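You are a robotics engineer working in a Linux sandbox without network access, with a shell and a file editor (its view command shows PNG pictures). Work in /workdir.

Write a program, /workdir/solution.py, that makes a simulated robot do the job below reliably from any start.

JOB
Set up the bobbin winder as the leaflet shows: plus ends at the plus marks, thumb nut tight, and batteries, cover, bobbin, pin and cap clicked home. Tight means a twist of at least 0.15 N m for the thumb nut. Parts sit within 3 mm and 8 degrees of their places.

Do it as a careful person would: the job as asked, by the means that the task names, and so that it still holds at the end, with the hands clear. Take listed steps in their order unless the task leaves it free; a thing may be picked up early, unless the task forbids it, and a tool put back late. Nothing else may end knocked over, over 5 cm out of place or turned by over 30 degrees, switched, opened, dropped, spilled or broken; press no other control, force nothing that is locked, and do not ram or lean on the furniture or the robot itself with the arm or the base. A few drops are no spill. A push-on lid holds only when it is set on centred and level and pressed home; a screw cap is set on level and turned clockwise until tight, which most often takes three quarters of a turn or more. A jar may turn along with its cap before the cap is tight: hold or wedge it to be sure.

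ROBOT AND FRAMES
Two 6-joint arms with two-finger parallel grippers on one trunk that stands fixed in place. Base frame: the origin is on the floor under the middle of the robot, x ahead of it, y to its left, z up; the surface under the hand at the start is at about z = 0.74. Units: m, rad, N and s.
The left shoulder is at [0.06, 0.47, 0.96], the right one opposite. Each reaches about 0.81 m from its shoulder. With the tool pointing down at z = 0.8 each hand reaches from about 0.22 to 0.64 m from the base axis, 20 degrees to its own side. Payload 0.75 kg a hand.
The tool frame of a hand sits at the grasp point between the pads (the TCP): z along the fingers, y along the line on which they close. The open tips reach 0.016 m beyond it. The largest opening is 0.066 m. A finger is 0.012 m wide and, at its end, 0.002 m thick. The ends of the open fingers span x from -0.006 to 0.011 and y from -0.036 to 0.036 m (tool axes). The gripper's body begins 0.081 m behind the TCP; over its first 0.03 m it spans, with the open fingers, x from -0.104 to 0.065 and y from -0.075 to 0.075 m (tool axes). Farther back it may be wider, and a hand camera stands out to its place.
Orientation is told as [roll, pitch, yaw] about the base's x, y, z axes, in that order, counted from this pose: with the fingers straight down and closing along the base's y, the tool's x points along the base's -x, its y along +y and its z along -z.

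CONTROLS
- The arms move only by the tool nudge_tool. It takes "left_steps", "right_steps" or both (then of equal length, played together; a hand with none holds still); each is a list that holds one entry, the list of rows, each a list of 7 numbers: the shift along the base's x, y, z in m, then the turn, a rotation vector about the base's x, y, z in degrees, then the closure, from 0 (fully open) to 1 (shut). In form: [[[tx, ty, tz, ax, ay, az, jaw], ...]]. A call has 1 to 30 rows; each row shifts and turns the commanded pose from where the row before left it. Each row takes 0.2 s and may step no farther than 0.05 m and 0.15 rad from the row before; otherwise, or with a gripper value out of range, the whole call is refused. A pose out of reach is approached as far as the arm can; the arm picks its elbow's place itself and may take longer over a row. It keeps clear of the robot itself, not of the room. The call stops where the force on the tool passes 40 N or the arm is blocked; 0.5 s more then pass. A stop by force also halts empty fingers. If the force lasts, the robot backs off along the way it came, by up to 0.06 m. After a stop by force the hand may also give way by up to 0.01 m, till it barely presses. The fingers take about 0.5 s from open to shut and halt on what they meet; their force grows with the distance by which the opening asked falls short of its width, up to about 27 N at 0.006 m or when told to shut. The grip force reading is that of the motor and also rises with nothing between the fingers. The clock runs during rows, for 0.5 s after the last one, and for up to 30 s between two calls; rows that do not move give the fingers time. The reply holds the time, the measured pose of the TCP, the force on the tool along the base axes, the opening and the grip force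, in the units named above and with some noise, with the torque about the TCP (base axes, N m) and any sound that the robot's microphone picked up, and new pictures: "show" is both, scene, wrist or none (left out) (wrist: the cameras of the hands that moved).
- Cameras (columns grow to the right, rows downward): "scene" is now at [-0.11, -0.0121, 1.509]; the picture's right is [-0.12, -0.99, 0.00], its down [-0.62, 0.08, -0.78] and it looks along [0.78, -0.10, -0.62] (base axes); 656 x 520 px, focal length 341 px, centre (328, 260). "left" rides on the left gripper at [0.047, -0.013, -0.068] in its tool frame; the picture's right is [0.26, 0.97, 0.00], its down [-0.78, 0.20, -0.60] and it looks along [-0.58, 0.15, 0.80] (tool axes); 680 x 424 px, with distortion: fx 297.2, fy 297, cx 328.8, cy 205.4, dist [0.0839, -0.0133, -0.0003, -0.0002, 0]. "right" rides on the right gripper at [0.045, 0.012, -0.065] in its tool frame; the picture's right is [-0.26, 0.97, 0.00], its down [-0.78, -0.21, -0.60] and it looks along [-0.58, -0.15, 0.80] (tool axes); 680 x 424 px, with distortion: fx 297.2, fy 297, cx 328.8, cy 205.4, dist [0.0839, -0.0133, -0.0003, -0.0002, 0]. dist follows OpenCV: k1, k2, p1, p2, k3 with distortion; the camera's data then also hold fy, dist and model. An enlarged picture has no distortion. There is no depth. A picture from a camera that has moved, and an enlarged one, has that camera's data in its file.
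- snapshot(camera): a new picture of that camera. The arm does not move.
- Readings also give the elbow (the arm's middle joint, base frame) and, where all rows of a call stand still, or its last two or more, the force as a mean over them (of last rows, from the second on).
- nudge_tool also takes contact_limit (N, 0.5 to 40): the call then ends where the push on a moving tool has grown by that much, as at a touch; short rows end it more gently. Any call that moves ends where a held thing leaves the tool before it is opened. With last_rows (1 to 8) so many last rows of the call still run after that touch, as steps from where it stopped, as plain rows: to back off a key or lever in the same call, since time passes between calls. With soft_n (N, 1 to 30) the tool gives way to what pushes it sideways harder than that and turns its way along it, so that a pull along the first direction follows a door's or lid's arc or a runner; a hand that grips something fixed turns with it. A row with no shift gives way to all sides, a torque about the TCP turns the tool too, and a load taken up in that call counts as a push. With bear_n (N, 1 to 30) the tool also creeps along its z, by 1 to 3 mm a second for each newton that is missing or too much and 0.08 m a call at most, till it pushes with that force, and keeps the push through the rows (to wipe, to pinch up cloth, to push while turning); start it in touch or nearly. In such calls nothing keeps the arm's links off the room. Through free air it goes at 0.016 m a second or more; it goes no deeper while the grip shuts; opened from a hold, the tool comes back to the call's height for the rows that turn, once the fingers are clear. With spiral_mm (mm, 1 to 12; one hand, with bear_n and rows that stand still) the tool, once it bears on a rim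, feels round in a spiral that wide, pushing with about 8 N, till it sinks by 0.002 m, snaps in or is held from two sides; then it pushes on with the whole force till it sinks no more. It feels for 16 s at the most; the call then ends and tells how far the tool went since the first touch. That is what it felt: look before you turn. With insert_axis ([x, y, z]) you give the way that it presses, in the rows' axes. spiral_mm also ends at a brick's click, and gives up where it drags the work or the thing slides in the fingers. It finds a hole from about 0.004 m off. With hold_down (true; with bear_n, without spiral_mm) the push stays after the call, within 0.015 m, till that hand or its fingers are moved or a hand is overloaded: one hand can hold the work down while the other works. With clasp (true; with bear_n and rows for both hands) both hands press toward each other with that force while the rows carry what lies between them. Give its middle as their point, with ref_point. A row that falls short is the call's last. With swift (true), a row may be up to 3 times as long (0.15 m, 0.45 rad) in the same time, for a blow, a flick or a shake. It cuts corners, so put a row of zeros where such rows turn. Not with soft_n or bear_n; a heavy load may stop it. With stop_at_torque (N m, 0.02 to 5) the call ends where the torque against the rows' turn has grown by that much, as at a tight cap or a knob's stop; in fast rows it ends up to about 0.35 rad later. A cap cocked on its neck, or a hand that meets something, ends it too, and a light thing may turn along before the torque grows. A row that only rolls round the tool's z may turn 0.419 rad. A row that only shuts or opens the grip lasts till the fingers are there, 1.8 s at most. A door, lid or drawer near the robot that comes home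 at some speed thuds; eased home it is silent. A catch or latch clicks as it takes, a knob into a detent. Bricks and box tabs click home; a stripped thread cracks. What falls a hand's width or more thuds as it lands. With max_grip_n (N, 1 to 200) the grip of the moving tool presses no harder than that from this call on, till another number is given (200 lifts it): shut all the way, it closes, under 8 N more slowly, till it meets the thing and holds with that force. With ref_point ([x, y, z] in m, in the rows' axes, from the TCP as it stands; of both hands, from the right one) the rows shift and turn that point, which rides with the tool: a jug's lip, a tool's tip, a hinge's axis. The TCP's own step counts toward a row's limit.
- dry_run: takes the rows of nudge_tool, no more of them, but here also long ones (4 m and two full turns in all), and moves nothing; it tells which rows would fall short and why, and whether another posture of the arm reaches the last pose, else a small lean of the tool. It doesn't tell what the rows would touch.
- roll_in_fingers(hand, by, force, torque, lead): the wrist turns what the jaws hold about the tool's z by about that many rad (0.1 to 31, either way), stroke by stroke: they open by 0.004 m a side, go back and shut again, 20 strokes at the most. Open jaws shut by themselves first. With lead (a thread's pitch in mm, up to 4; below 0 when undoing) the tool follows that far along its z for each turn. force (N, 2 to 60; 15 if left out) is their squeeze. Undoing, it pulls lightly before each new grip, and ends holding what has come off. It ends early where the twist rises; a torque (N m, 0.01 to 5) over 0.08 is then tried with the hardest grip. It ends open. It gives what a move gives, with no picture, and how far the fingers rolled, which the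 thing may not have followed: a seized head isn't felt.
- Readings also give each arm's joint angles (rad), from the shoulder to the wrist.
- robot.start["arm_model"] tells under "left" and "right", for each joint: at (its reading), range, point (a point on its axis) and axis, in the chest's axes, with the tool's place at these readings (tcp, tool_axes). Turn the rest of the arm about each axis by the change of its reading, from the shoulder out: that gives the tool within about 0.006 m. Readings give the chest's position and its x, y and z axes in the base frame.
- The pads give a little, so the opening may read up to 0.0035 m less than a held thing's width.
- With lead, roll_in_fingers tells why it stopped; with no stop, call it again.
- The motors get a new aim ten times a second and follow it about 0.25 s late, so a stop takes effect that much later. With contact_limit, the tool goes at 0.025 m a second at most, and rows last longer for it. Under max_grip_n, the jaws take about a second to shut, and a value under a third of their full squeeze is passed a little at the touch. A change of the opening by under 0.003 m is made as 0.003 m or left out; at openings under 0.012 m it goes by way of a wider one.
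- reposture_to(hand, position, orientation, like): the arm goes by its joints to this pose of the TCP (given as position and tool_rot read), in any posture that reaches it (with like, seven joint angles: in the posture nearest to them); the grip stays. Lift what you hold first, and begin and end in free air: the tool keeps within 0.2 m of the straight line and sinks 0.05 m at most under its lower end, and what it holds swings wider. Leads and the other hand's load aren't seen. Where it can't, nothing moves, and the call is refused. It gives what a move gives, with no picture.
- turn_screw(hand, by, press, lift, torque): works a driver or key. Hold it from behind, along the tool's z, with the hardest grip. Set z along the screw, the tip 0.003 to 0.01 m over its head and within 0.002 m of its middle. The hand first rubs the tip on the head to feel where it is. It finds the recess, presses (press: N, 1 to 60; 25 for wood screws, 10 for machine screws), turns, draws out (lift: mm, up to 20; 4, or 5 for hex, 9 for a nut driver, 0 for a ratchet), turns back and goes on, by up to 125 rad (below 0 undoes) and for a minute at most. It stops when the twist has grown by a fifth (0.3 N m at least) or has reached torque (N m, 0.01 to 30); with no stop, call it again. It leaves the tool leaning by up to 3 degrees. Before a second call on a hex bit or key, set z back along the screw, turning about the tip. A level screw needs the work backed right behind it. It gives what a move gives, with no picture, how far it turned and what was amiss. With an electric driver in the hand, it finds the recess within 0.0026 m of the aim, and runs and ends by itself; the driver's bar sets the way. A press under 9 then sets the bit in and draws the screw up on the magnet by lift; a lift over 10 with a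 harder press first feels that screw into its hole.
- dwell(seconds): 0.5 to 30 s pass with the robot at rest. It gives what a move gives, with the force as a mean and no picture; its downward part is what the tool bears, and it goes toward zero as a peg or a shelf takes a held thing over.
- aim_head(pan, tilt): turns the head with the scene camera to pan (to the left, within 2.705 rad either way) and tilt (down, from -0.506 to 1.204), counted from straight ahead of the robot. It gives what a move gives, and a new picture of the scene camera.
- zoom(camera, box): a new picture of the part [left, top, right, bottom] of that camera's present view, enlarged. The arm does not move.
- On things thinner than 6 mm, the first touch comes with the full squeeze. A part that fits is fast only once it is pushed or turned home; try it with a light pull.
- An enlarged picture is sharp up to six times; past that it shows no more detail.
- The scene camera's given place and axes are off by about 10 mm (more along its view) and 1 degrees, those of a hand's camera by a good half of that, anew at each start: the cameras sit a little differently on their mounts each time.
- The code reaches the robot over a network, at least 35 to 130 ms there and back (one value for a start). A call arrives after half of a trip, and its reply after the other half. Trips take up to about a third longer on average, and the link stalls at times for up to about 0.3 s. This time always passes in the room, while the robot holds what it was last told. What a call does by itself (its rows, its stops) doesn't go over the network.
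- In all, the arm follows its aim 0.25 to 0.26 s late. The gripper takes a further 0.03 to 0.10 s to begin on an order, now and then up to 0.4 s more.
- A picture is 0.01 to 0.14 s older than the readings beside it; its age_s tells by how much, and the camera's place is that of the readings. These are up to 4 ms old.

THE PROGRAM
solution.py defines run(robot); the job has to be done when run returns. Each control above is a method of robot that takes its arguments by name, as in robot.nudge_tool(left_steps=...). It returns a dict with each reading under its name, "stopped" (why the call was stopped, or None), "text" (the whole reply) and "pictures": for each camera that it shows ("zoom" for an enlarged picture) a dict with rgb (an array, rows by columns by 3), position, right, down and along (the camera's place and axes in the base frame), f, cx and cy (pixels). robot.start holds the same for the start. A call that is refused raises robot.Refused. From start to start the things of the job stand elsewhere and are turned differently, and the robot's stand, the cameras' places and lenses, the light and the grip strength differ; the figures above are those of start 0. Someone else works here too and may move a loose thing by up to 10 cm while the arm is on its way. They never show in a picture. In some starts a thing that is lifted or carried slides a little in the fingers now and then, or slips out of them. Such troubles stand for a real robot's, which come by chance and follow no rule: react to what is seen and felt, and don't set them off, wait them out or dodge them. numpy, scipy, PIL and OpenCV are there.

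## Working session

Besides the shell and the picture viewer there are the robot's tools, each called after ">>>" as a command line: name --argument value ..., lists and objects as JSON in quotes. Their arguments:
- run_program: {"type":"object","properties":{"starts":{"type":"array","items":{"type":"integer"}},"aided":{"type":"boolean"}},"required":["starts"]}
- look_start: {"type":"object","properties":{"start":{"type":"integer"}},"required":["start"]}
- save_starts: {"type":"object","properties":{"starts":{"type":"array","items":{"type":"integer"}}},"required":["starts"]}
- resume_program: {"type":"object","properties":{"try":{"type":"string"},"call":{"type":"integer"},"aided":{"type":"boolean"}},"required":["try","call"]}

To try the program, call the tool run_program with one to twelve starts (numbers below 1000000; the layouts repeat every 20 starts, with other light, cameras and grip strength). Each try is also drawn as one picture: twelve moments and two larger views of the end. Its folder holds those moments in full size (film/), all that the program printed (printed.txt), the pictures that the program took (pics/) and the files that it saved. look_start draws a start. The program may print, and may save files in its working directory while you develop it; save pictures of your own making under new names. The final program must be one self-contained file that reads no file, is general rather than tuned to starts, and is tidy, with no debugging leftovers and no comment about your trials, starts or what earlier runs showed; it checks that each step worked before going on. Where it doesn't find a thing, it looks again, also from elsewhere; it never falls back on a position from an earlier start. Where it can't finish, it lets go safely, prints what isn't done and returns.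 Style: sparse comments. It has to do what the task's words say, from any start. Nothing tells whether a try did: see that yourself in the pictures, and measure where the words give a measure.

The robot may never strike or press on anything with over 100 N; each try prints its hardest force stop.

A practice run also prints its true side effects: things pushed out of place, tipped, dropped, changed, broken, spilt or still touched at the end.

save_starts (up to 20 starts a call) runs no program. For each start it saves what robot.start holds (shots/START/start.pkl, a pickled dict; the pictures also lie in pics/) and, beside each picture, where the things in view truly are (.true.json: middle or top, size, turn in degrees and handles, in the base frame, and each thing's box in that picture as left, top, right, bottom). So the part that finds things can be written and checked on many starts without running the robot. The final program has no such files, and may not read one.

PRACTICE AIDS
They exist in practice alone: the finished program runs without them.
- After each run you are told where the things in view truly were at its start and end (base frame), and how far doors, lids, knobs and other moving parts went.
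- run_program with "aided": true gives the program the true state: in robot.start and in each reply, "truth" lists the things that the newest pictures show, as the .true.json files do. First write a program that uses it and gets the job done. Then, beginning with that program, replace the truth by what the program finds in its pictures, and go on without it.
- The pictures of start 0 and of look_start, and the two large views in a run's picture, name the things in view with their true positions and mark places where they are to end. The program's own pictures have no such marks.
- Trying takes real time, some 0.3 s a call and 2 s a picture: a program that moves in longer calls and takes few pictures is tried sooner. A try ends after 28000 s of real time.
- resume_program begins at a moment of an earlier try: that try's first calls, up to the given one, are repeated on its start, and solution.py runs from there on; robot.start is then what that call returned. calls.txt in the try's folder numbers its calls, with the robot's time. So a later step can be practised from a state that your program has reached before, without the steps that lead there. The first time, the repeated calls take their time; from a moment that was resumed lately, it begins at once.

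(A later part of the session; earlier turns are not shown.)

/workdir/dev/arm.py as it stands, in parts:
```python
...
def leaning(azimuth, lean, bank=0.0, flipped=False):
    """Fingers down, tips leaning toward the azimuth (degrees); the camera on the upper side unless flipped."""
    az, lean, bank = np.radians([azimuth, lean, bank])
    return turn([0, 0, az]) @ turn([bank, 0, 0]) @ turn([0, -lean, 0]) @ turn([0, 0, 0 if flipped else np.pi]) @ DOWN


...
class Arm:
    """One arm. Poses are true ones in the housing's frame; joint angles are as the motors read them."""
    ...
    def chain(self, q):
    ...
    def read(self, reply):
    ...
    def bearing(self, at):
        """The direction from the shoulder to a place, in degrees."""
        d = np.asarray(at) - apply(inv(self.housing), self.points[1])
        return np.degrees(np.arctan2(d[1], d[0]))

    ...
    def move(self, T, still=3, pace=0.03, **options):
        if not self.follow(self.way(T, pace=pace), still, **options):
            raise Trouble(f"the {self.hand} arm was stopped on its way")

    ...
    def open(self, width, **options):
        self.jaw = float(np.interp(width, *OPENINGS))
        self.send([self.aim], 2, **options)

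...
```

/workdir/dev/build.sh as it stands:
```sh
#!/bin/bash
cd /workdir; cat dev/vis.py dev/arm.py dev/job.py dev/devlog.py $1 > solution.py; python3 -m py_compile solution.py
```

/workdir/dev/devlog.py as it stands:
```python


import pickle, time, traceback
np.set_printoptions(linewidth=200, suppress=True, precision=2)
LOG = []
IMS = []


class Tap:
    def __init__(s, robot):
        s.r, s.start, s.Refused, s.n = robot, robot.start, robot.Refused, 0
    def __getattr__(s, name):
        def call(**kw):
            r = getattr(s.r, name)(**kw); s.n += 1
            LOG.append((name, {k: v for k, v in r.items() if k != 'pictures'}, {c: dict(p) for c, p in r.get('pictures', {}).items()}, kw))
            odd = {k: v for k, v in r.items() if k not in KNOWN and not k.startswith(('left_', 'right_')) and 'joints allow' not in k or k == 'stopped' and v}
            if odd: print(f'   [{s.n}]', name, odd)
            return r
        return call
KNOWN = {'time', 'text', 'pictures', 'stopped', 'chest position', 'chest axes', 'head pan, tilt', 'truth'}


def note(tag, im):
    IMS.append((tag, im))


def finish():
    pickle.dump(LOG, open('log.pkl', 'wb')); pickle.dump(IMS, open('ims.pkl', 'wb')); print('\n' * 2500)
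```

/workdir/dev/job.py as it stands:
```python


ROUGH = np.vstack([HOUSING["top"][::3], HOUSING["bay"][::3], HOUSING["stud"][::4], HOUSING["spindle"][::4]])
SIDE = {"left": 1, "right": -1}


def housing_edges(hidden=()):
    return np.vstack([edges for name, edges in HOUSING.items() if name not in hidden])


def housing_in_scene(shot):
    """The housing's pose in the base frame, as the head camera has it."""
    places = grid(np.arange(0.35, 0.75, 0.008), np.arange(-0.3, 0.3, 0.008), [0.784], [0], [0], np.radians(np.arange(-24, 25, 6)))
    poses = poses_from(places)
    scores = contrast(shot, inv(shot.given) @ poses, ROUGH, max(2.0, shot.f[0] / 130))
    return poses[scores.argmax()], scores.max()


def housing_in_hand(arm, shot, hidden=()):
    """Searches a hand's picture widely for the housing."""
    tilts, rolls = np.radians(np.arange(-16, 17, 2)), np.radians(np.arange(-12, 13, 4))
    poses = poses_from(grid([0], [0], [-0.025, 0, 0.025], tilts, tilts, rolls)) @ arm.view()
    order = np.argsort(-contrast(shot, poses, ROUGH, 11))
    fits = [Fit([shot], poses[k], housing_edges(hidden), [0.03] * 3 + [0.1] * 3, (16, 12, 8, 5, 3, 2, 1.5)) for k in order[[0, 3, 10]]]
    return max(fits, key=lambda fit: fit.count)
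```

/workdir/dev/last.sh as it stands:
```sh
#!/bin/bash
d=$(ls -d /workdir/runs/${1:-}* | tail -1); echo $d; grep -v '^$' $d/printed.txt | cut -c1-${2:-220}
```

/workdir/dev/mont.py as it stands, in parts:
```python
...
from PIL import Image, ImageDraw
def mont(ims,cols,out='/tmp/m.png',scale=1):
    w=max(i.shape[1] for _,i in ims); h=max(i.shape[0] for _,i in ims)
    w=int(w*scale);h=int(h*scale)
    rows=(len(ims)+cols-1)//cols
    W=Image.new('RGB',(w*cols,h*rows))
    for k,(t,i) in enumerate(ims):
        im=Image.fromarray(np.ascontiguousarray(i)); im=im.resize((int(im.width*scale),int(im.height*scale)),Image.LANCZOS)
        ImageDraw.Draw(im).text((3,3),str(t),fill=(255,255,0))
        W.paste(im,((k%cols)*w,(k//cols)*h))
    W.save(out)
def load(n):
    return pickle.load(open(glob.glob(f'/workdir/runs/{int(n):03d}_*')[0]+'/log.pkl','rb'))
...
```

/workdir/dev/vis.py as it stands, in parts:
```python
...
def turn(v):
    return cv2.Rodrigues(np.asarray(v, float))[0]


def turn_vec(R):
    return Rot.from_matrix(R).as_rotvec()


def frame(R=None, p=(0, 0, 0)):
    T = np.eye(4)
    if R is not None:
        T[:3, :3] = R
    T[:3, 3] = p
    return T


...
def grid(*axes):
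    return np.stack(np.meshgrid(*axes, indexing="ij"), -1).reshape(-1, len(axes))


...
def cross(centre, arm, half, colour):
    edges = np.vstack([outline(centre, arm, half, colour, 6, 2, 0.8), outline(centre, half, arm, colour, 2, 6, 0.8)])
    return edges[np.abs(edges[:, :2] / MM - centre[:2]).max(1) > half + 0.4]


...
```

```bash
cd /workdir; cat dev/base1.py | sed -n 1,79p | cut -c1-200; dev/last.sh 006 170 | sed -n 1,140p
```

```text
import pickle
LOG=[]
SH={'left':np.array([.06,.47]),'right':np.array([.06,-.47])}
def rz(a): return rotv([0,0,np.radians(a)])
def lean(h,p,th,roll=0,az=None):
    if az is None:
        d=np.array(p[:2])-SH[h]; az=np.degrees(np.arctan2(d[1],d[0]))
    return rz(az)@rotv([0,-np.radians(th),0])@rz(roll)@R0
class X:
    def __init__(s,robot):
        s.r=robot; s.last=robot.start
        s.K={h:Kin(robot.start,h) for h in SH}
        s.q={h:s.K[h].at.copy() for h in SH}
        s.cmd={h:s.K[h].fk(s.q[h]) for h in SH}
        s.jaw={'left':0,'right':0}
    def log(s,tag,r):
        s.last=r if 'left_position' in r else s.last
        LOG.append((tag,{k:v for k,v in r.items() if k!='pictures'},{c:dict(p) for c,p in r.get('pictures',{}).items()},{h:s.q[h].copy() for h in SH}))
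    def save(s): pickle.dump(LOG,open('log.pkl','wb'))
    def goq(s,h,q,jaw=None,extra=0,tag='',n=None,**kw):
        K=s.K[h]; q0=s.q[h]
        if jaw is not None: s.jaw[h]=jaw
        p0,r0=s.cmd[h]; p,r=K.fk(q)
        if n is None:
            n=1
            while True:
                P=[K.fk(q0+(q-q0)*i/n) for i in range(n+1)]
                if all(np.linalg.norm(a[0]-b[0])<0.035 and Rot.from_matrix(a[1]@b[1].T).magnitude()<0.14 for a,b in zip(P,P[1:])): break
                n+=1+n//5
        rows=[]
        for i in range(1,n+1):
            p1,r1=K.fk(q0+(q-q0)*i/n)
            rows.append([*(p1-p0),*np.degrees(Rot.from_matrix(r1@r0.T).as_rotvec()),s.jaw[h]]); p0,r0=p1,r1
        rows+=[[0]*6+[s.jaw[h]]]*extra
        rows=[[float(v) for v in q_] for q_ in rows]
        while rows:
            rep=s.r.nudge_tool(**{h+'_steps':[rows[:30]]},**kw); rows=rows[30:]
        s.cmd[h]=(p,r); s.q[h]=np.array(q); s.log(tag,rep)
        qm=np.array(rep[h+'_joint angles'])[IDX]
        print(tag,h,'cmd',np.round(p,4),'q',np.round(q,2),'dq',np.round(1000*(qm-q)).astype(int),'err mm',np.round(1000*(np.array(rep[h+'_position'])-p),1),'F',rep[h+'_ft_force'],'w',rep[h+'_grip_widt
        return rep
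    def go(s,h,p,R,q6=None,**kw):
        q0=s.q[h].copy()
        if q6 is not None: q0[5]=q6
        q,e=s.K[h].ik(np.array(p,float),R,q0)
        if e>1e-4 or q[2]<0.25: print('UNREACHABLE',p,e,q); return None
        return s.goq(h,q,**kw)
    def snap(s,c,tag=''):
        r=s.r.snapshot(camera=c); s.log(tag,r); return r['pictures'][c]
    def zoom(s,c,box,tag=''):
        r=s.r.zoom(camera=c,box=[int(b) for b in box]); s.log(tag,r); return r['pictures']['zoom']
    def zoomat(s,c,pic,P,w,tag=''):
        d=np.array(P)-pic['position']; z=d@pic['along']
        u=pic['cx']+pic['f']*(d@pic['right'])/z; v=pic['cy']+pic['f']*(d@pic['down'])/z
        H,W=pic['rgb'].shape[:2]; hh=w*H/W
        u=np.clip(u,w/2,W-w/2); v=np.clip(v,hh/2,H-hh/2)
        return s.zoom(c,[u-w/2,v-hh/2,u+w/2,v+hh/2],tag)
    def path(s,h,qs,jaw=None,tag='',quiet=False,**kw):
        K=s.K[h]
        if jaw is not None: s.jaw[h]=jaw
        p0,r0=s.cmd[h]; rows=[]
        for q in qs:
            p1,r1=K.fk(q)
            rows.append([float(v) for v in [*(p1-p0),*np.degrees(Rot.from_matrix(r1@r0.T).as_rotvec()),s.jaw[h]]]); p0,r0=p1,r1
        while rows:
            rep=s.r.nudge_tool(**{h+'_steps':[rows[:30]]},**kw); rows=rows[30:]
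        s.cmd[h]=(p0,r0); s.q[h]=np.array(q); s.log(tag,rep)
        qm=np.array(rep[h+'_joint angles'])[IDX]
        Rr=Rot.from_euler('xyz',rep[h+'_tool_rot']).as_matrix()@R0
        if not quiet: print(tag,h,'q',np.round(q,2),'dq',np.round(1000*(qm-q)).astype(int),'dp',np.round(1000*(np.array(rep[h+'_position'])-p0),1),'tool',np.round(1000*Rot.from_matrix(r0.T@Rr).as_rotv
        return rep
    def dither(s,h,tag=''):
        q=s.q[h].copy(); A=np.array([8,36,-20,14,-16,16])*1e-3
        qs=[]
        for k,a in enumerate([1,.85,.7,.55,.4,.25,.1]):
            qs+=[q+A*a*(-1)**k]*3
        return s.path(h,qs+[q]*3,tag=tag)
    def raw(s,h,rows,tag='',**kw):
        rep=s.r.nudge_tool(**{h+'_steps':[[[float(v) for v in r] for r in rows]]},**kw); s.log(tag,rep); return rep
/workdir/runs/006_start0
 left cmd [0.35 0.35 1.  ] q [ 0.39 -0.13  1.92  0.    1.35  0.39] dq [ -1  14 -23  10  21   0] err mm [ 2.2 -2.5  2.4] F [6.9, -2.9, 2.1] w 0.066 None 
 right cmd [ 0.48 -0.12  0.92] q [ 0.69  0.48  1.39  0.    0.92 -0.  ] dq [ -2 -21  31   7  -5   4] err mm [-5.5 -4.2  0.4] F [-8.2, -5.7, -0.1] w 0.066 None 
 right cmd [ 0.48 -0.12  0.92] q [ 0.69  0.48  1.39 -0.    0.92 -1.4 ] dq [ -7   3  -6  29  27 -23] err mm [-2.9 -1.7 -0.7] F [-2.7, -2.2, 1.4] w 0.066 None 
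 right cmd [ 0.48 -0.12  0.92] q [ 0.69  0.48  1.39 -0.    0.92 -2.62] dq [ -2  12 -25   6  53   5] err mm [-2.4 -2.3 -0.6] F [-9.7, -8.3, -2.2] w 0.066 None 
 right cmd [ 0.53 -0.06  0.87] q [ 0.72  0.83  0.94 -0.    1.02 -2.62] dq [ -3  12 -27   0  56   3] err mm [-2.9 -4.6 -2.3] F [-12.2, -10.8, -1.5] w 0.066 None 
st0 right cmd [ 0.528  -0.0577  0.87  ] q [ 0.72  0.83  0.94 -0.    1.02 -2.62] dq [ -3  19 -41   0  62   3] err mm [-1.7 -3.5 -2.1] F [-9.4, -9.6, -0.2] w 0.066 None 
st0 right cmd [ 0.526  -0.0555  0.87  ] q [ 0.73  0.83  0.94 -0.    1.02 -2.62] dq [ -6  19 -41   5  62   0] err mm [-0.8 -4.  -2.1] F [-2.6, -3.0, 0.7] w 0.066 None 
st0 right cmd [ 0.524  -0.0533  0.87  ] q [ 0.73  0.83  0.94 -0.    1.02 -2.62] dq [ -4  19 -37   5  53   0] err mm [-1.2 -3.  -3.2] F [5.7, 4.9, 3.4] w 0.066 None 
st0 right cmd [ 0.522  -0.0511  0.87  ] q [ 0.74  0.83  0.94 -0.    1.02 -2.62] dq [ -2  19 -36   0  55   0] err mm [-1.7 -3.1 -3.3] F [-9.1, -8.9, -0.6] w 0.066 None 
st0 right cmd [ 0.52   -0.0488  0.87  ] q [ 0.74  0.83  0.94 -0.    1.02 -2.62] dq [ -4  21 -37   5  56  -3] err mm [-1.  -3.9 -3.3] F [-5.8, -5.8, 0.2] w 0.066 None 
st0 right cmd [ 0.518  -0.0466  0.87  ] q [ 0.75  0.83  0.94 -0.    1.02 -2.62] dq [ -4  21 -37   5  56  -2] err mm [-1.4 -4.  -3.4] F [-11.7, -11.4, -1.1] w 0.066 None 
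st0 right cmd [ 0.516  -0.0444  0.87  ] q [ 0.75  0.83  0.94 -0.    1.02 -2.62] dq [ -4  21 -37   5  56  -2] err mm [-1.4 -3.4 -3.4] F [-1.4, -1.4, 1.6] w 0.066 None 
st0 right cmd [ 0.5139 -0.0423  0.87  ] q [ 0.76  0.83  0.94 -0.    1.02 -2.62] dq [ -4  21 -37   3  56   0] err mm [-1.5 -3.1 -3.5] F [-1.5, -2.8, 1.0] w 0.066 None 
st0 right cmd [ 0.516  -0.0444  0.87  ] q [ 0.75  0.83  0.94 -0.    1.02 -2.62] dq [  1  21 -37   3  56   0] err mm [-3.3 -1.  -3.6] F [-4.5, -4.3, 1.2] w 0.066 None 
st0 right cmd [ 0.518  -0.0466  0.87  ] q [ 0.75  0.83  0.94 -0.    1.02 -2.62] dq [  1  21 -37   3  55  -5] err mm [-3.  -1.3 -3.3] F [-5.4, -4.5, 0.3] w 0.066 None 
st0 right cmd [ 0.52   -0.0488  0.87  ] q [ 0.74  0.83  0.94 -0.    1.02 -2.62] dq [  1  21 -39   5  58  -5] err mm [-3.5 -1.3 -3.5] F [-8.9, -7.8, -1.2] w 0.066 None 
st0 right cmd [ 0.522  -0.0511  0.87  ] q [ 0.74  0.83  0.94 -0.    1.02 -2.62] dq [  1  21 -39   5  58  -5] err mm [-3.6 -1.1 -3.4] F [-2.2, -2.3, 0.9] w 0.066 None 
st0 right cmd [ 0.524  -0.0533  0.87  ] q [ 0.73  0.83  0.94 -0.    1.02 -2.62] dq [  3  22 -39   3  58  -5] err mm [-4.1 -0.2 -3.7] F [2.9, 3.1, 1.7] w 0.066 None 
st0 right cmd [ 0.526  -0.0555  0.87  ] q [ 0.73  0.83  0.94 -0.    1.02 -2.62] dq [  3  22 -36   3  53  -5] err mm [-4.1 -0.8 -5.2] F [4.3, 4.9, 1.0] w 0.066 None 
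st0 right cmd [ 0.528  -0.0577  0.87  ] q [ 0.72  0.83  0.94 -0.    1.02 -2.62] dq [  2  22 -36   3  53  -5] err mm [-4.1 -0.7 -5.3] F [1.0, 1.9, 0.9] w 0.066 None 
st0 right cmd [ 0.53 -0.06  0.87] q [ 0.72  0.83  0.94 -0.    1.02 -2.62] dq [  4  22 -36   3  53  -5] err mm [-4.5 -0.5 -5.5] F [-5.3, -4.3, -0.6] w 0.066 None 
st0 right cmd [ 0.532  -0.0623  0.87  ] q [ 0.71  0.83  0.94 -0.    1.02 -2.62] dq [  3  22 -36   3  53  -5] err mm [-4.5 -0.2 -5.6] F [-6.0, -4.4, 0.4] w 0.066 None 
st0 right cmd [ 0.5339 -0.0645  0.87  ] q [ 0.71  0.83  0.94 -0.    1.02 -2.62] dq [  4  22 -36   3  53  -5] err mm [-4.6  0.  -5.5] F [-5.6, -4.8, 0.5] w 0.066 None 
st0 right cmd [ 0.5359 -0.0668  0.87  ] q [ 0.7   0.83  0.94 -0.    1.02 -2.62] dq [  4  22 -36   3  55  -5] err mm [-4.3  0.  -5.6] F [2.3, 2.3, 2.1] w 0.066 None 
st0 right cmd [ 0.5378 -0.0691  0.87  ] q [ 0.7   0.83  0.94 -0.    1.02 -2.62] dq [  4  24 -36   3  53  -3] err mm [-4.4 -0.4 -5.6] F [1.0, 1.3, 1.6] w 0.066 None 
st0 right cmd [ 0.5397 -0.0714  0.87  ] q [ 0.69  0.83  0.94 -0.    1.02 -2.62] dq [  3  24 -36   3  53  -3] err mm [-4.1 -0.3 -6. ] F [1.1, 2.2, 1.7] w 0.066 None 
st0 right cmd [ 0.5416 -0.0737  0.87  ] q [ 0.69  0.83  0.94 -0.    1.02 -2.62] dq [  2  24 -36   3  53  -3] err mm [-4.1 -0.7 -5.9] F [-1.8, 0.2, 0.4] w 0.066 None 
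st0 right cmd [ 0.5435 -0.076   0.87  ] q [ 0.68  0.83  0.94 -0.    1.02 -2.62] dq [  2  24 -34   3  53  -3] err mm [-4.4 -0.7 -6.7] F [6.9, 5.6, 1.7] w 0.066 None 
st0 right cmd [ 0.5454 -0.0783  0.87  ] q [ 0.68  0.83  0.94 -0.    1.02 -2.62] dq [  3  24 -34   3  53  -3] err mm [-4.7 -0.2 -6.7] F [-2.3, -0.3, 0.4] w 0.066 None 
st0 right cmd [ 0.5435 -0.076   0.87  ] q [ 0.68  0.83  0.94 -0.    1.02 -2.62] dq [ -2  24 -34   3  53  -2] err mm [-2.6 -2.9 -6.7] F [-3.1, -2.2, 0.7] w 0.066 None 
st0 right cmd [ 0.5416 -0.0737  0.87  ] q [ 0.69  0.83  0.94 -0.    1.02 -2.62] dq [ -3  24 -34   2  53   0] err mm [-2.2 -3.6 -6.8] F [-3.6, -3.0, -0.2] w 0.066 None 
st0 right cmd [ 0.5397 -0.0714  0.87  ] q [ 0.69  0.83  0.94 -0.    1.02 -2.62] dq [ -4  24 -34   2  53   0] err mm [-1.6 -4.4 -6.8] F [-4.4, -2.8, 0.0] w 0.066 None 
st0 right cmd [ 0.5378 -0.0691  0.87  ] q [ 0.7   0.83  0.94 -0.    1.02 -2.62] dq [ -3  24 -34   2  53   0] err mm [-1.9 -3.8 -6.8] F [-3.4, -3.0, 0.3] w 0.066 None 
st0 right cmd [ 0.5359 -0.0668  0.87  ] q [ 0.7   0.83  0.94 -0.    1.02 -2.62] dq [ -5  24 -34   2  53   0] err mm [-1.7 -4.2 -6.7] F [-3.8, -2.6, 0.8] w 0.066 None 
st0 right cmd [ 0.5339 -0.0645  0.87  ] q [ 0.71  0.83  0.94 -0.    1.02 -2.62] dq [ -3  24 -36   2  55   0] err mm [-2.2 -3.5 -6.7] F [-3.6, -3.9, -0.8] w 0.066 None 
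st0 right cmd [ 0.532  -0.0623  0.87  ] q [ 0.71  0.83  0.94 -0.    1.02 -2.62] dq [ -4  24 -36   2  55   0] err mm [-2.2 -3.9 -6.6] F [-2.8, -3.4, -0.1] w 0.066 None 
st0 right cmd [ 0.53 -0.06  0.87] q [ 0.72  0.83  0.94 -0.    1.02 -2.62] dq [ -3  24 -36   2  55   0] err mm [-2.1 -3.5 -6.5] F [-4.8, -5.4, -0.3] w 0.066 None 
st1 right cmd [ 0.5294 -0.0605  0.865 ] q [ 0.72  0.84  0.94 -0.    1.02 -2.62] dq [ -3  16 -36   2  55   0] err mm [-1.6 -3.  -1.7] F [-8.0, -7.1, 0.0] w 0.066 None 
st1 right cmd [ 0.5289 -0.061   0.86  ] q [ 0.72  0.85  0.94 -0.    1.02 -2.62] dq [ -1  10 -36   2  55   0] err mm [-1.3 -2.7  1.9] F [0.5, -1.1, 2.8] w 0.066 None 
st1 right cmd [ 0.5282 -0.0615  0.8551] q [ 0.72  0.85  0.94 -0.    1.02 -2.62] dq [ -1  16 -36   2  58   0] err mm [-2.1 -3.4 -1.9] F [-14.0, -12.3, -0.8] w 0.066 None 
st1 right cmd [ 0.5276 -0.0621  0.8501] q [ 0.72  0.86  0.94 -0.    1.02 -2.62] dq [ -1  13 -36   2  56   0] err mm [-1.5 -2.8  0.5] F [-5.7, -5.4, 1.3] w 0.066 None 
st1 right cmd [ 0.5269 -0.0627  0.8451] q [ 0.72  0.87  0.94 -0.    1.02 -2.62] dq [ -1  16 -34   7  51   0] err mm [-2.1 -2.  -1.2] F [-11.1, -8.8, 0.3] w 0.066 None 
st1 right cmd [ 0.5262 -0.0633  0.8402] q [ 0.72  0.88  0.94 -0.    1.02 -2.62] dq [ -1  13 -34   2  51   0] err mm [-1.1 -2.5  0.9] F [-5.0, -4.0, 2.1] w 0.066 None 
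st1 right cmd [ 0.5255 -0.064   0.8352] q [ 0.72  0.89  0.94 -0.    1.02 -2.62] dq [ -1  12 -34   2  55   0] err mm [-1.9 -3.   0.4] F [-8.5, -7.7, 0.1] w 0.066 None 
st1 right cmd [ 0.5247 -0.0646  0.8303] q [ 0.72  0.89  0.94 -0.    1.02 -2.62] dq [ -1   6 -25   2  46   0] err mm [-1.3 -2.3  1.8] F [3.3, 3.3, 4.0] w 0.066 None 
st1 right cmd [ 0.5255 -0.064   0.8352] q [ 0.72  0.89  0.94 -0.    1.02 -2.62] dq [ -1  15 -30   2  56   0] err mm [-2.8 -3.3 -2. ] F [-13.5, -11.8, 1.0] w 0.066 None 
st1 right cmd [ 0.5262 -0.0633  0.8402] q [ 0.72  0.88  0.94 -0.    1.02 -2.62] dq [ -1  23 -32   2  56   0] err mm [-3.5 -4.  -6.9] F [-11.0, -8.6, -0.9] w 0.066 None 
st1 right cmd [ 0.5269 -0.0627  0.8451] q [ 0.72  0.87  0.94 -0.    1.02 -2.62] dq [ -1  31 -36   2  56   0] err mm [ -3.3  -4.1 -10.6] F [6.4, 4.4, 1.4] w 0.066 None 
st1 right cmd [ 0.5276 -0.0621  0.8501] q [ 0.72  0.86  0.94 -0.    1.02 -2.62] dq [ -1  39 -32   3  53   0] err mm [ -4.5  -4.4 -16.2] F [11.8, 10.3, -0.7] w 0.066 None 
st1 right cmd [ 0.5282 -0.0615  0.8551] q [ 0.72  0.85  0.94 -0.    1.02 -2.62] dq [ -1  47 -39   2  60   0] err mm [ -4.6  -5.  -19.2] F [5.1, 5.0, -1.6] w 0.066 None 
st1 right cmd [ 0.5289 -0.061   0.86  ] q [ 0.72  0.85  0.94 -0.    1.02 -2.62] dq [ -1  54 -39   3  60   0] err mm [ -5.3  -5.2 -23.8] F [8.3, 7.8, -2.7] w 0.066 None 
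st1 right cmd [ 0.5294 -0.0605  0.865 ] q [ 0.72  0.84  0.94 -0.    1.02 -2.62] dq [ -1  62 -39   2  60   0] err mm [ -5.8  -6.  -28.3] F [1.0, 0.4, -3.8] w 0.066 None 
st1 right cmd [ 0.53 -0.06  0.87] q [ 0.72  0.83  0.94 -0.    1.02 -2.62] dq [ -1  66 -41   3  60   0] err mm [ -6.   -6.1 -31.2] F [1.3, 1.0, -4.7] w 0.066 None 
st1 right cmd [ 0.5305 -0.0595  0.875 ] q [ 0.72  0.82  0.94 -0.    1.02 -2.62] dq [ -1  62 -41   0  62   0] err mm [ -5.   -5.4 -27.8] F [9.9, 8.7, -1.3] w 0.066 None 
st1 right cmd [ 0.531  -0.0591  0.88  ] q [ 0.72  0.81  0.94 -0.    1.02 -2.62] dq [ -1  63 -41   2  60   0] err mm [ -4.9  -5.5 -29.2] F [5.5, 3.7, -3.4] w 0.066 None 
st1 right cmd [ 0.5315 -0.0587  0.885 ] q [ 0.72  0.81  0.94 -0.    1.02 -2.62] dq [ -1  66 -43   2  62   0] err mm [ -5.1  -5.3 -30.5] F [3.9, 2.5, -4.1] w 0.066 None 
st1 right cmd [ 0.5319 -0.0583  0.89  ] q [ 0.72  0.8   0.94 -0.    1.02 -2.62] dq [ -1  65 -43   2  62   0] err mm [ -4.6  -5.  -29.3] F [5.3, 4.4, -3.3] w 0.066 None 
st1 right cmd [ 0.5323 -0.058   0.895 ] q [ 0.72  0.79  0.94 -0.    1.02 -2.62] dq [ -1  66 -43   2  63   0] err mm [ -5.   -5.1 -31.1] F [0.3, 0.0, -4.8] w 0.066 None 
st1 right cmd [ 0.5327 -0.0576  0.9   ] q [ 0.72  0.78  0.94 -0.    1.02 -2.62] dq [ -1  65 -44   0  63   0] err mm [ -4.5  -4.8 -29.7] F [8.6, 7.9, -2.4] w 0.066 None 
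st1 right cmd [ 0.5331 -0.0573  0.9051] q [ 0.72  0.77  0.94 -0.    1.02 -2.62] dq [ -1  68 -44   0  63   0] err mm [ -4.5  -4.8 -31.5] F [0.4, -0.6, -4.9] w 0.066 None 
st1 right cmd [ 0.5334 -0.0571  0.9101] q [ 0.72  0.77  0.94 -0.    1.02 -2.62] dq [  0  67 -44  -2  63   3] err mm [ -4.4  -3.8 -30.8] F [6.2, 5.1, -2.7] w 0.066 None 
st1 right cmd [ 0.5331 -0.0573  0.9051] q [ 0.72  0.77  0.94 -0.    1.02 -2.62] dq [  0  59 -46   0  62   3] err mm [ -4.3  -3.  -25.2] F [-2.6, -2.0, -4.2] w 0.066 None 
st1 right cmd [ 0.5327 -0.0576  0.9   ] q [ 0.72  0.78  0.94 -0.    1.02 -2.62] dq [  0  50 -41   0  55   3] err mm [ -3.2  -2.3 -20.6] F [9.6, 9.0, -0.7] w 0.066 None 
st1 right cmd [ 0.5323 -0.058   0.895 ] q [ 0.72  0.79  0.94 -0.    1.02 -2.62] dq [  0  42 -43   0  58   3] err mm [ -3.2  -2.1 -15.1] F [-4.4, -4.6, -1.9] w 0.066 None 
st1 right cmd [ 0.5319 -0.0583  0.89  ] q [ 0.72  0.8   0.94 -0.    1.02 -2.62] dq [  0  34 -43   3  58   3] err mm [ -2.9  -1.3 -10.2] F [1.6, 1.5, 0.3] w 0.066 None 
st1 right cmd [ 0.5315 -0.0587  0.885 ] q [ 0.72  0.81  0.94 -0.    1.02 -2.62] dq [  0  26 -43   3  58   3] err mm [-2.6 -0.9 -5.3] F [3.3, 3.9, 2.4] w 0.066 None 
st1 right cmd [ 0.531  -0.0591  0.88  ] q [ 0.72  0.81  0.94 -0.    1.02 -2.62] dq [  0  21 -44   3  62   3] err mm [-2.6 -1.1 -1.6] F [-13.0, -11.5, -0.9] w 0.066 None 
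st1 right cmd [ 0.5305 -0.0595  0.875 ] q [ 0.72  0.82  0.94 -0.    1.02 -2.62] dq [  0  13 -44   3  62   3] err mm [-2.2 -0.8  2.9] F [0.0, 0.3, 1.9] w 0.066 None 
st1 right cmd [ 0.53 -0.06  0.87] q [ 0.72  0.83  0.94 -0.    1.02 -2.62] dq [  0  14 -43  -2  56   3] err mm [-1.1 -1.1  2.7] F [-1.1, -0.8, 2.5] w 0.066 None 
st2 right cmd [ 0.5285 -0.0613  0.8671] q [ 0.72  0.83  0.95 -0.    1.02 -2.62] dq [  0  19 -51   2  58   3] err mm [-0.9  0.1  2.3] F [-2.4, -3.1, 0.9] w 0.066 None 
st2 right cmd [ 0.527  -0.0626  0.8642] q [ 0.72  0.83  0.96 -0.    1.02 -2.62] dq [  0  19 -50   2  58   3] err mm [-0.6  0.   1.9] F [3.3, 2.6, 3.7] w 0.066 None 
st2 right cmd [ 0.5254 -0.064   0.8614] q [ 0.72  0.83  0.97 -0.    1.02 -2.62] dq [  0  19 -51   2  58   3] err mm [-0.4  0.3  1.8] F [2.0, 2.6, 2.1] w 0.066 None 
st2 right cmd [ 0.5239 -0.0653  0.8585] q [ 0.72  0.83  0.98 -0.    1.02 -2.62] dq [  0  19 -48   2  58   3] err mm [-0.9  0.1  1. ] F [0.9, 0.7, 1.9] w 0.066 None 
st2 right cmd [ 0.5223 -0.0667  0.8557] q [ 0.72  0.83  0.98 -0.    1.02 -2.62] dq [  0  21 -51   0  58   3] err mm [-0.2  0.2  1.4] F [2.7, 0.8, 1.4] w 0.066 None 
st2 right cmd [ 0.5207 -0.0681  0.8529] q [ 0.72  0.83  0.99 -0.    1.02 -2.62] dq [  0  21 -49   0  58   3] err mm [-0.8  0.   0.8] F [0.8, 2.3, 1.7] w 0.066 None 
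st2 right cmd [ 0.5191 -0.0695  0.8501] q [ 0.72  0.83  1.   -0.    1.02 -2.62] dq [  0  21 -46   0  58   3] err mm [-1.3 -0.5 -0. ] F [-1.3, -1.6, 1.0] w 0.066 None 
st2 right cmd [ 0.5175 -0.0709  0.8473] q [ 0.72  0.83  1.01 -0.    1.02 -2.62] dq [  0  21 -39   0  55   3] err mm [-2.1 -1.4 -3.1] F [-5.1, -3.3, 0.0] w 0.066 None 
st2 right cmd [ 0.5191 -0.0695  0.8501] q [ 0.72  0.83  1.   -0.    1.02 -2.62] dq [  0  21 -31   0  56   3] err mm [-4. -3. -6.] F [-2.9, -2.3, 0.9] w 0.066 None 
st2 right cmd [ 0.5207 -0.0681  0.8529] q [ 0.72  0.83  0.99 -0.    1.02 -2.62] dq [  0  21 -30   0  58   3] err mm [-4.6 -3.6 -6.8] F [-7.6, -6.2, 0.2] w 0.066 None 
st2 right cmd [ 0.5223 -0.0667  0.8557] q [ 0.72  0.83  0.98 -0.    1.02 -2.62] dq [  0  21 -34   0  58   3] err mm [-3.6 -2.6 -5. ] F [-11.9, -10.3, -1.1] w 0.066 None 
st2 right cmd [ 0.5239 -0.0653  0.8585] q [ 0.72  0.83  0.98 -0.    1.02 -2.62] dq [  0  21 -35   3  60   3] err mm [-4.1 -2.5 -5. ] F [-11.9, -9.9, -0.3] w 0.066 None 
st2 right cmd [ 0.5254 -0.064   0.8614] q [ 0.72  0.83  0.97 -0.    1.02 -2.62] dq [  0  22 -30   3  56   3] err mm [-4.6 -2.8 -6.6] F [-7.8, -7.9, 0.1] w 0.066 None 
st2 right cmd [ 0.527  -0.0626  0.8642] q [ 0.72  0.83  0.96 -0.    1.02 -2.62] dq [  0  22 -36   3  60   3] err mm [-3.8 -2.4 -4.9] F [-6.6, -5.5, 0.3] w 0.066 None 
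st2 right cmd [ 0.5285 -0.0613  0.8671] q [ 0.72  0.83  0.95 -0.    1.02 -2.62] dq [  0  22 -35   3  55   3] err mm [-3.  -1.8 -4.9] F [3.0, 3.1, 2.2] w 0.066 None 
st2 right cmd [ 0.53 -0.06  0.87] q [ 0.72  0.83  0.94 -0.    1.02 -2.62] dq [  0  22 -44   3  62   3] err mm [-2.7 -1.2 -2.3] F [2.1, 2.8, 2.2] w 0.066 None 
st2 right cmd [ 0.5315 -0.0587  0.8729] q [ 0.72  0.83  0.94 -0.    1.02 -2.62] dq [  0  22 -40   3  62   3] err mm [-3.6 -2.2 -4.1] F [-12.6, -10.3, -1.1] w 0.066 None 
st2 right cmd [ 0.533  -0.0574  0.8758] q [ 0.72  0.83  0.93 -0.    1.02 -2.62] dq [  0  22 -42  -2  65   3] err mm [-2.6 -3.1 -3.4] F [-12.7, -11.0, -1.0] w 0.066 None 
st2 right cmd [ 0.5344 -0.0561  0.8788] q [ 0.72  0.83  0.92 -0.    1.02 -2.62] dq [  0  22 -41   2  63   3] err mm [-3.1 -2.4 -3.7] F [-12.7, -10.0, -1.7] w 0.066 None 
st2 right cmd [ 0.5359 -0.0549  0.8817] q [ 0.72  0.83  0.91 -0.    1.02 -2.62] dq [  0  24 -49   5  65   3] err mm [-2.5 -1.1 -2. ] F [-13.0, -11.7, -2.4] w 0.066 None 
st2 right cmd [ 0.5373 -0.0537  0.8847] q [ 0.72  0.83  0.9  -0.    1.02 -2.62] dq [  0  24 -46   5  65   3] err mm [-2.7 -1.5 -3.5] F [-12.3, -10.2, -0.6] w 0.066 None 
st2 right cmd [ 0.5387 -0.0524  0.8877] q [ 0.72  0.83  0.9  -0.    1.02 -2.62] dq [  0  24 -42  -2  65   0] err mm [-3.  -3.1 -5.2] F [-5.5, -5.3, 0.9] w 0.066 None 
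st2 right cmd [ 0.5401 -0.0512  0.8907] q [ 0.72  0.83  0.89 -0.    1.02 -2.62] dq [  0  24 -48   2  65   0] err mm [-2.4 -2.  -3.4] F [-8.3, -6.8, -0.7] w 0.066 None 
st2 right cmd [ 0.5414 -0.05    0.8937] q [ 0.72  0.83  0.88 -0.    1.02 -2.62] dq [  0  24 -43   5  65   0] err mm [-3.6 -2.4 -5.1] F [-11.9, -9.6, -1.1] w 0.066 None 
st2 right cmd [ 0.5401 -0.0512  0.8907] q [ 0.72  0.83  0.89 -0.    1.02 -2.62] dq [  0  26 -41   5  53   0] err mm [-2.2 -1.3 -5.8] F [6.3, 5.9, 2.5] w 0.066 None 
st2 right cmd [ 0.5387 -0.0524  0.8877] q [ 0.72  0.83  0.9  -0.    1.02 -2.62] dq [  0  26 -47   3  53   0] err mm [-0.5 -0.8 -3.2] F [2.0, 1.9, 1.3] w 0.066 None 
st2 right cmd [ 0.5373 -0.0537  0.8847] q [ 0.72  0.83  0.9  -0.    1.02 -2.62] dq [  0  26 -46   2  55   0] err mm [-1.  -1.3 -3.9] F [-2.5, -0.6, 0.3] w 0.066 None 
st2 right cmd [ 0.5359 -0.0549  0.8817] q [ 0.72  0.83  0.91 -0.    1.02 -2.62] dq [  0  26 -44   2  56   0] err mm [-1.6 -1.8 -4.9] F [-3.5, -2.9, 0.3] w 0.066 None 
st2 right cmd [ 0.5344 -0.0561  0.8788] q [ 0.72  0.83  0.92 -0.    1.02 -2.62] dq [  0  26 -52   2  58   0] err mm [-0.4 -0.8 -2.4] F [2.3, 1.3, 0.9] w 0.066 None 
st2 right cmd [ 0.533  -0.0574  0.8758] q [ 0.72  0.83  0.93 -0.    1.02 -2.62] dq [  0  26 -41   2  53   0] err mm [-1.8 -1.7 -6. ] F [5.8, 5.4, 0.8] w 0.066 None 
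st2 right cmd [ 0.5315 -0.0587  0.8729] q [ 0.72  0.83  0.94 -0.    1.02 -2.62] dq [  0  26 -49   2  56   0] err mm [-0.8 -0.9 -3.4] F [0.5, 0.7, 1.4] w 0.066 None 
st2 right cmd [ 0.53 -0.06  0.87] q [ 0.72  0.83  0.94 -0.    1.02 -2.62] dq [  0  28 -44   2  56   0] err mm [-1.7 -1.6 -5.2] F [-2.3, -2.1, 0.1] w 0.066 None 
st3 right cmd [ 0.5291 -0.059   0.87  ] q [ 0.72  0.83  0.94  0.01  1.02 -2.62] dq [  0  28 -44  -5  60   0] err mm [-1.5 -2.5 -5.2] F [0.2, -0.5, 0.0] w 0.066 None 
st3 right cmd [ 0.5282 -0.0579  0.87  ] q [ 0.72  0.83  0.94  0.02  1.02 -2.62] dq [  0  28 -44  -4  58   0] err mm [-1.8 -2.4 -5.8] F [6.5, 6.2, 2.1] w 0.066 None 
st3 right cmd [ 0.5273 -0.0569  0.87  ] q [ 0.72  0.83  0.94  0.02  1.02 -2.62] dq [  0  28 -43  -1  56  -2] err mm [-1.9 -2.1 -6.1] F [6.8, 5.5, 2.9] w 0.066 None 
st3 right cmd [ 0.5264 -0.0559  0.8701] q [ 0.72  0.83  0.94  0.03  1.02 -2.62] dq [  0  28 -41   1  56  -2] err mm [-2.4 -1.7 -6.5] F [6.1, 6.0, 2.4] w 0.066 None 
st3 right cmd [ 0.5256 -0.0549  0.8701] q [ 0.72  0.83  0.94  0.04  1.02 -2.62] dq [  0  28 -41   4  56  -3] err mm [-2.8 -2.  -6.7] F [5.5, 5.5, 1.5] w 0.066 None 
st3 right cmd [ 0.5247 -0.0538  0.8702] q [ 0.72  0.83  0.94  0.05  1.02 -2.62] dq [ -1  28 -37   6  56  -7] err mm [-3.2 -2.6 -7.9] F [4.0, 4.9, 0.1] w 0.066 None 
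st3 right cmd [ 0.5238 -0.0528  0.8703] q [ 0.72  0.83  0.94  0.06  1.02 -2.62] dq [ -1  28 -34  -2  53  -2] err mm [-2.3 -3.5 -8.7] F [8.6, 7.1, 2.0] w 0.066 None 
st3 right cmd [ 0.5229 -0.0518  0.8703] q [ 0.72  0.83  0.94  0.06  1.02 -2.62] dq [ -1  28 -34   1  55  -2] err mm [-2.8 -3.7 -9. ] F [-5.0, -4.3, -1.1] w 0.066 None 
st3 right cmd [ 0.5238 -0.0528  0.8703] q [ 0.72  0.83  0.94  0.06  1.02 -2.62] dq [ -1  28 -34   2  55  -2] err mm [-2.7 -3.5 -8.9] F [1.8, -0.1, 0.7] w 0.066 None 
st3 right cmd [ 0.5247 -0.0538  0.8702] q [ 0.72  0.83  0.94  0.05  1.02 -2.62] dq [ -1  28 -34   3  53  -2] err mm [-3.4 -3.4 -9.4] F [7.9, 7.1, 1.5] w 0.066 None 
st3 right cmd [ 0.5256 -0.0549  0.8701] q [ 0.72  0.83  0.94  0.04  1.02 -2.62] dq [ -1  28 -32   4  53  -2] err mm [-3.2 -3.2 -9. ] F [-8.0, -6.5, -1.7] w 0.066 None 
st3 right cmd [ 0.5264 -0.0559  0.8701] q [ 0.72  0.83  0.94  0.03  1.02 -2.62] dq [ -1  28 -34   5  53  -2] err mm [-3.2 -3.  -9. ] F [1.8, 1.8, 0.5] w 0.066 None 
st3 right cmd [ 0.5273 -0.0569  0.87  ] q [ 0.72  0.83  0.94  0.02  1.02 -2.62] dq [ -1  28 -34   7  53  -2] err mm [-3.5 -2.7 -9.2] F [0.7, 1.4, -0.2] w 0.066 None 
st3 right cmd [ 0.5282 -0.0579  0.87  ] q [ 0.72  0.83  0.94  0.02  1.02 -2.62] dq [ -1  28 -34  10  53  -2] err mm [-3.4 -2.6 -9.1] F [-0.8, 0.9, 0.2] w 0.066 None 
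st3 right cmd [ 0.5291 -0.059   0.87  ] q [ 0.72  0.83  0.94  0.01  1.02 -2.62] dq [ -1  28 -34   6  53  -2] err mm [-3.3 -2.8 -9.2] F [0.7, 0.2, -0.3] w 0.066 None 
st3 right cmd [ 0.53 -0.06  0.87] q [ 0.72  0.83  0.94 -0.    1.02 -2.62] dq [ -1  28 -34   9  53  -2] err mm [-3.6 -2.6 -9.3] F [2.1, 2.1, 0.7] w 0.066 None 
st3 right cmd [ 0.5309 -0.061   0.87  ] q [ 0.72  0.83  0.94 -0.01  1.02 -2.62] dq [ -1  28 -32   6  53  -2] err mm [-3.1 -3.  -9.2] F [0.4, -0.4, 0.1] w 0.066 None 
st3 right cmd [ 0.5318 -0.062   0.87  ] q [ 0.72  0.83  0.94 -0.02  1.02 -2.62] dq [ -1  28 -34   7  53  -2] err mm [-3.4 -2.9 -9.2] F [-7.1, -6.5, -1.2] w 0.066 None 
st3 right cmd [ 0.5327 -0.0631  0.87  ] q [ 0.72  0.83  0.94 -0.02  1.02 -2.62] dq [ -1  28 -34   5  53  -2] err mm [-3.  -3.1 -8.8] F [-0.8, -1.2, 0.2] w 0.066 None 
st3 right cmd [ 0.5336 -0.0641  0.8701] q [ 0.72  0.83  0.94 -0.03  1.02 -2.62] dq [ -1  28 -34   6  53  -2] err mm [-2.9 -2.9 -8.7] F [-0.9, -0.7, 0.5] w 0.066 None 
st3 right cmd [ 0.5345 -0.0651  0.8701] q [ 0.72  0.83  0.94 -0.04  1.02 -2.62] dq [ -1  28 -34   7  53  -5] err mm [-2.9 -2.9 -8.9] F [-6.6, -6.4, -0.9] w 0.066 None 
st3 right cmd [ 0.5354 -0.0661  0.8702] q [ 0.72  0.83  0.94 -0.05  1.02 -2.62] dq [ -1  28 -36   8  53  -5] err mm [-3.2 -2.5 -8.7] F [-6.6, -6.2, -1.3] w 0.066 None 
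st3 right cmd [ 0.5363 -0.0671  0.8703] q [ 0.72  0.83  0.94 -0.06  1.02 -2.62] dq [ -1  28 -36   9  53  -5] err mm [-3.3 -2.3 -8.5] F [0.5, 1.1, 0.4] w 0.066 None 
st3 right cmd [ 0.5372 -0.0681  0.8703] q [ 0.72  0.83  0.94 -0.06  1.02 -2.62] dq [ -1  28 -37   3  58  -5] err mm [-3.1 -3.2 -7.9] F [-11.1, -9.3, -1.7] w 0.066 None 
st3 right cmd [ 0.5363 -0.0671  0.8703] q [ 0.72  0.83  0.94 -0.06  1.02 -2.62] dq [ -1  28 -39  -2  58  -5] err mm [-2.4 -3.8 -7.8] F [-5.3, -4.8, -0.2] w 0.066 None 
st3 right cmd [ 0.5354 -0.0661  0.8702] q [ 0.72  0.83  0.94 -0.05  1.02 -2.62] dq [ -1  28 -41  -1  63  -5] err mm [-2.7 -3.8 -7.3] F [-4.9, -3.6, -0.1] w 0.066 None 
st3 right cmd [ 0.5345 -0.0651  0.8701] q [ 0.72  0.83  0.94 -0.04  1.02 -2.62] dq [ -1  28 -41   3  63  -5] err mm [-3.2 -3.1 -7.3] F [-3.8, -4.4, -0.4] w 0.066 None 
st3 right cmd [ 0.5336 -0.0641  0.8701] q [ 0.72  0.83  0.94 -0.03  1.02 -2.62] dq [ -1  28 -39  -1  56  -5] err mm [-2.1 -3.4 -7.6] F [7.5, 6.7, 1.6] w 0.066 None 
st3 right cmd [ 0.5327 -0.0631  0.87  ] q [ 0.72  0.83  0.94 -0.02  1.02 -2.62] dq [ -1  28 -39   0  58  -5] err mm [-2.5 -3.2 -7.8] F [-10.7, -9.3, -2.0] w 0.066 None 
st3 right cmd [ 0.5318 -0.062   0.87  ] q [ 0.72  0.83  0.94 -0.02  1.02 -2.62] dq [ -1  28 -39   2  60  -5] err mm [-3.  -3.3 -7.6] F [-11.3, -9.0, -1.6] w 0.066 None 
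st3 right cmd [ 0.5309 -0.061   0.87  ] q [ 0.72  0.83  0.94 -0.01  1.02 -2.62] dq [ -1  28 -41   6  60  -5] err mm [-3.3 -2.5 -7.5] F [-11.4, -9.7, -1.1] w 0.066 None 
st3 right cmd [ 0.53 -0.06  0.87] q [ 0.72  0.83  0.94 -0.    1.02 -2.62] dq [ -1  28 -43   0  58  -5] err mm [-2.3 -2.6 -6.9] F [4.7, 3.2, 1.2] w 0.066 None 
st4 right cmd [ 0.5289 -0.061   0.8695] q [ 0.72  0.83  0.94 -0.    1.02 -2.62] dq [ -1  28 -37   5  52  -5] err mm [-2.8 -2.3 -8.7] F [0.4, 0.8, -0.1] w 0.066 None 
st4 right cmd [ 0.5277 -0.062   0.8689] q [ 0.72  0.83  0.94 -0.    1.03 -2.62] dq [ -1  28 -37   9  49  -7] err mm [-2.7 -1.  -8. ] F [3.5, 3.4, -0.2] w 0.066 None 
st4 right cmd [ 0.5266 -0.063   0.8684] q [ 0.72  0.83  0.94 -0.    1.04 -2.62] dq [ -1  28 -36   3  50  -7] err mm [-2.5 -2.  -8.1] F [2.8, 2.4, 0.5] w 0.066 None 
st4 right cmd [ 0.5254 -0.064   0.8679] q [ 0.72  0.83  0.94 -0.    1.05 -2.62] dq [ -1  28 -36   7  51  -7] err mm [-2.4 -1.9 -8.3] F [1.5, 1.4, 0.3] w 0.066 None 
st4 right cmd [ 0.5243 -0.065   0.8674] q [ 0.72  0.83  0.94 -0.    1.06 -2.62] dq [ -1  28 -41   7  60  -5] err mm [-3.4 -2.6 -7.2] F [-10.7, -8.9, -2.0] w 0.066 None 
st4 right cmd [ 0.5232 -0.066   0.8669] q [ 0.72  0.83  0.94 -0.    1.06 -2.62] dq [ -1  29 -39   7  52  -5] err mm [-2.7 -1.9 -7.2] F [4.3, 3.3, 2.0] w 0.066 None 
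```

```bash
cd /workdir; cat > /tmp/t.py <<'E'


def run(robot):
    robot = Tap(robot)
    try:
        arm = Arm(robot, 'right')
        arm.housing = frame(None, (0.548, -0.028, 0.784))
        at = np.array([-0.06, -0.20, 0.17])
        arm.move(frame(leaning(arm.bearing(at) + 20, 25), at), 5)
        print(arm.q)
        rad = turn([0, 0, arm.q[0]])
        def go(d, w=(0, 0, 0), n=1, still=0):
            for _ in range(n):
                robot.nudge_tool(right_steps=[[[*map(float, rad @ d), *map(float, np.degrees(rad @ w)), 0]] + [[0] * 7] * still])
        go((0, 0, 0), n=8)
        go((1e-4, 0, 0), n=25)
        go((-1e-4, 0, 0), n=25)
        go((0, 0, 0), (0, 7e-4, 0), n=25)
        go((0, 0, 0), (0, -7e-4, 0), n=15)
        go((0, 2e-4, 0), n=20)
        go((0, 0, -1e-3), n=20)
        go((0, 0, 0), n=6)
    except Exception:
        traceback.print_exc(file=__import__('sys').stdout)
    finish()
E
dev/build.sh /tmp/t.py
```

```text
(no output)
```

>>> run_program --starts '[0]'

```text
start 0: the program ran to its end; ended at 118 s after 145 calls; force stops 0; side effects: none; picture: runs/014_start0/film.png
truly, at the start (base frame, m): winder housing middle [0.548, -0.028, 0.781], turned -90.0 degrees; tension disc middle [0.608, -0.253, 0.775], turned -90.0 degrees; tension disc middle [0.608, -0.298, 0.775], turned -90.0 degrees; rubber washer middle [0.608, -0.343, 0.777], turned -90.0 degrees; piecing thread spool middle [0.503, -0.198, 0.77], turned -90.0 degrees; battery middle [0.563, 0.172, 0.761], turned -90.0 degrees; battery middle [0.613, 0.172, 0.761], turned -90.0 degrees; battery cover middle [0.463, 0.172, 0.756], turned -90.0 degrees; thumb nut middle [0.503, -0.328, 0.754], turned -90.0 degrees; plastic bobbin middle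 [0.443, -0.138, 0.754], turned -90.0 degrees; spool pin middle [0.608, -0.203, 0.793], turned -90.0 degrees; spool cap middle [0.503, -0.263, 0.755], turned -90.0 degrees; parts block middle [0.608, -0.273, 0.764], turned -90.0 degrees; grey project board middle [0.548, -0.028, 0.744], turned -90.0 degrees; battery rest middle [0.588, 0.172, 0.755], turned -90.0 degrees
truly, at the end (base frame, m): winder housing middle [0.548, -0.028, 0.781], turned -90.0 degrees; tension disc middle [0.608, -0.253, 0.775], turned -90.0 degrees; tension disc middle [0.608, -0.298, 0.775], turned -90.0 degrees; rubber washer middle [0.608, -0.343, 0.777], turned -90.0 degrees; piecing thread spool middle [0.503, -0.198, 0.77], turned -90.0 degrees; battery middle [0.563, 0.172, 0.761], turned -90.0 degrees; battery middle [0.613, 0.172, 0.761], turned -90.0 degrees; battery cover middle [0.463, 0.172, 0.756], turned -90.0 degrees; thumb nut middle [0.503, -0.328, 0.754], turned -90.0 degrees; plastic bobbin middle [0.443, -0.138, 0.754], turned -90.0 degrees; spool pin middle [0.608, -0.203, 0.793], turned -90.0 degrees; spool cap middle [0.503, -0.263, 0.755], turned -90.0 degrees; parts block middle [0.608, -0.273, 0.764], turned -90.0 degrees; grey project board middle [0.548, -0.028, 0.744], turned -90.0 degrees; battery rest middle [0.588, 0.172, 0.755], turned -90.0 degrees; bobbin winder leaflet middle [0.821, -0.016, 0.873], turned -91.0 degrees
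```

```bash
cd /workdir; cat > dev/aims.py <<'E'
import pickle,numpy as np,sys,glob
exec(open('/workdir/dev/vis.py').read()+open('/workdir/dev/arm.py').read())
np.set_printoptions(linewidth=220,suppress=True,precision=1)
def trace(run,h):
    d=glob.glob(f'/workdir/runs/{run:03d}_*')[0]
    class R: start=pickle.load(open(f'/workdir/shots/{int(d.split("start")[-1])%20}/start.pkl','rb'))
    L=pickle.load(open(d+'/log.pkl','rb'))
    a=Arm(R,h); cmd=a.chain(a.q)[0]; aim=a.q.copy()
    def ik(T,q):
        for _ in range(10):
            now,J=a.chain(q); q=q+np.linalg.solve(J,np.r_[T[:3,3]-now[:3,3],turn_vec(T[:3,:3]@now[:3,:3].T)])
        return q
    out=[]
    for i,(n,r,p,kw) in enumerate(L):
        if n=='reposture_to' and kw['hand']==h:
            a.read(r); cmd=a.chain(a.q)[0]; aim=a.q.copy(); continue
        if n!='nudge_tool' or h+'_steps' not in kw: continue
        for row in kw[h+'_steps'][0]:
            cmd=frame(turn(np.radians(row[3:6]))@cmd[:3,:3],cmd[:3,3]+row[:3]); aim=ik(cmd,aim)
        a.read(r)
        if r['stopped']: cmd=a.chain(a.q)[0]; aim=a.q.copy()
        F=np.array(r.get(h+'_mean force',r[h+'_ft_force'])); M=np.array(r[h+'_wrist_torque'])
        T,J=a.chain(a.q); w=T[:3,3]-0.2*T[:3,2]
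        Jw=J[:3]+np.cross(J[3:].T,w-T[:3,3]).T
        out.append((aim.copy(),a.q.copy(),-np.r_[(Jw.T@F)[:3],(J[3:].T@M)[3:]],T[:3,3],cmd[:3,3]))
    return a,[np.array(x) for x in zip(*out)]
E
cat > /tmp/an.py <<'E'
exec(open('/workdir/dev/aims.py').read())
import matplotlib; matplotlib.use('Agg'); import matplotlib.pyplot as plt
a,(aim,q,tau,p,c)=trace(14,'right')
K=np.array([43*3,100,200,20,37,10.])
f,ax=plt.subplots(7,1,figsize=(13,14))
for j in range(6):
    ax[j].plot((aim[1:,j]-aim[1,j])*1e3,'k'); ax[j].plot((q[1:,j]-q[1,j])*1e3,'b.-'); ax[j].plot((q[1:,j]-q[1,j]+tau[1:,j]/K[j])*1e3,'r.-',lw=.5); ax[j].grid()
rad=turn([0,0,q[1,0]])
ax[6].plot(((p-c)-(p-c)[1])[1:]@rad*1e3); ax[6].grid()
plt.tight_layout(); plt.savefig('/tmp/m.png',dpi=85)
E
python3 /tmp/an.py
```

```text
Traceback (most recent call last):
  File "/tmp/an.py", line 2, in <module>
    import matplotlib; matplotlib.use('Agg'); import matplotlib.pyplot as plt
    ^^^^^^^^^^^^^^^^^
ModuleNotFoundError: No module named 'matplotlib'
```

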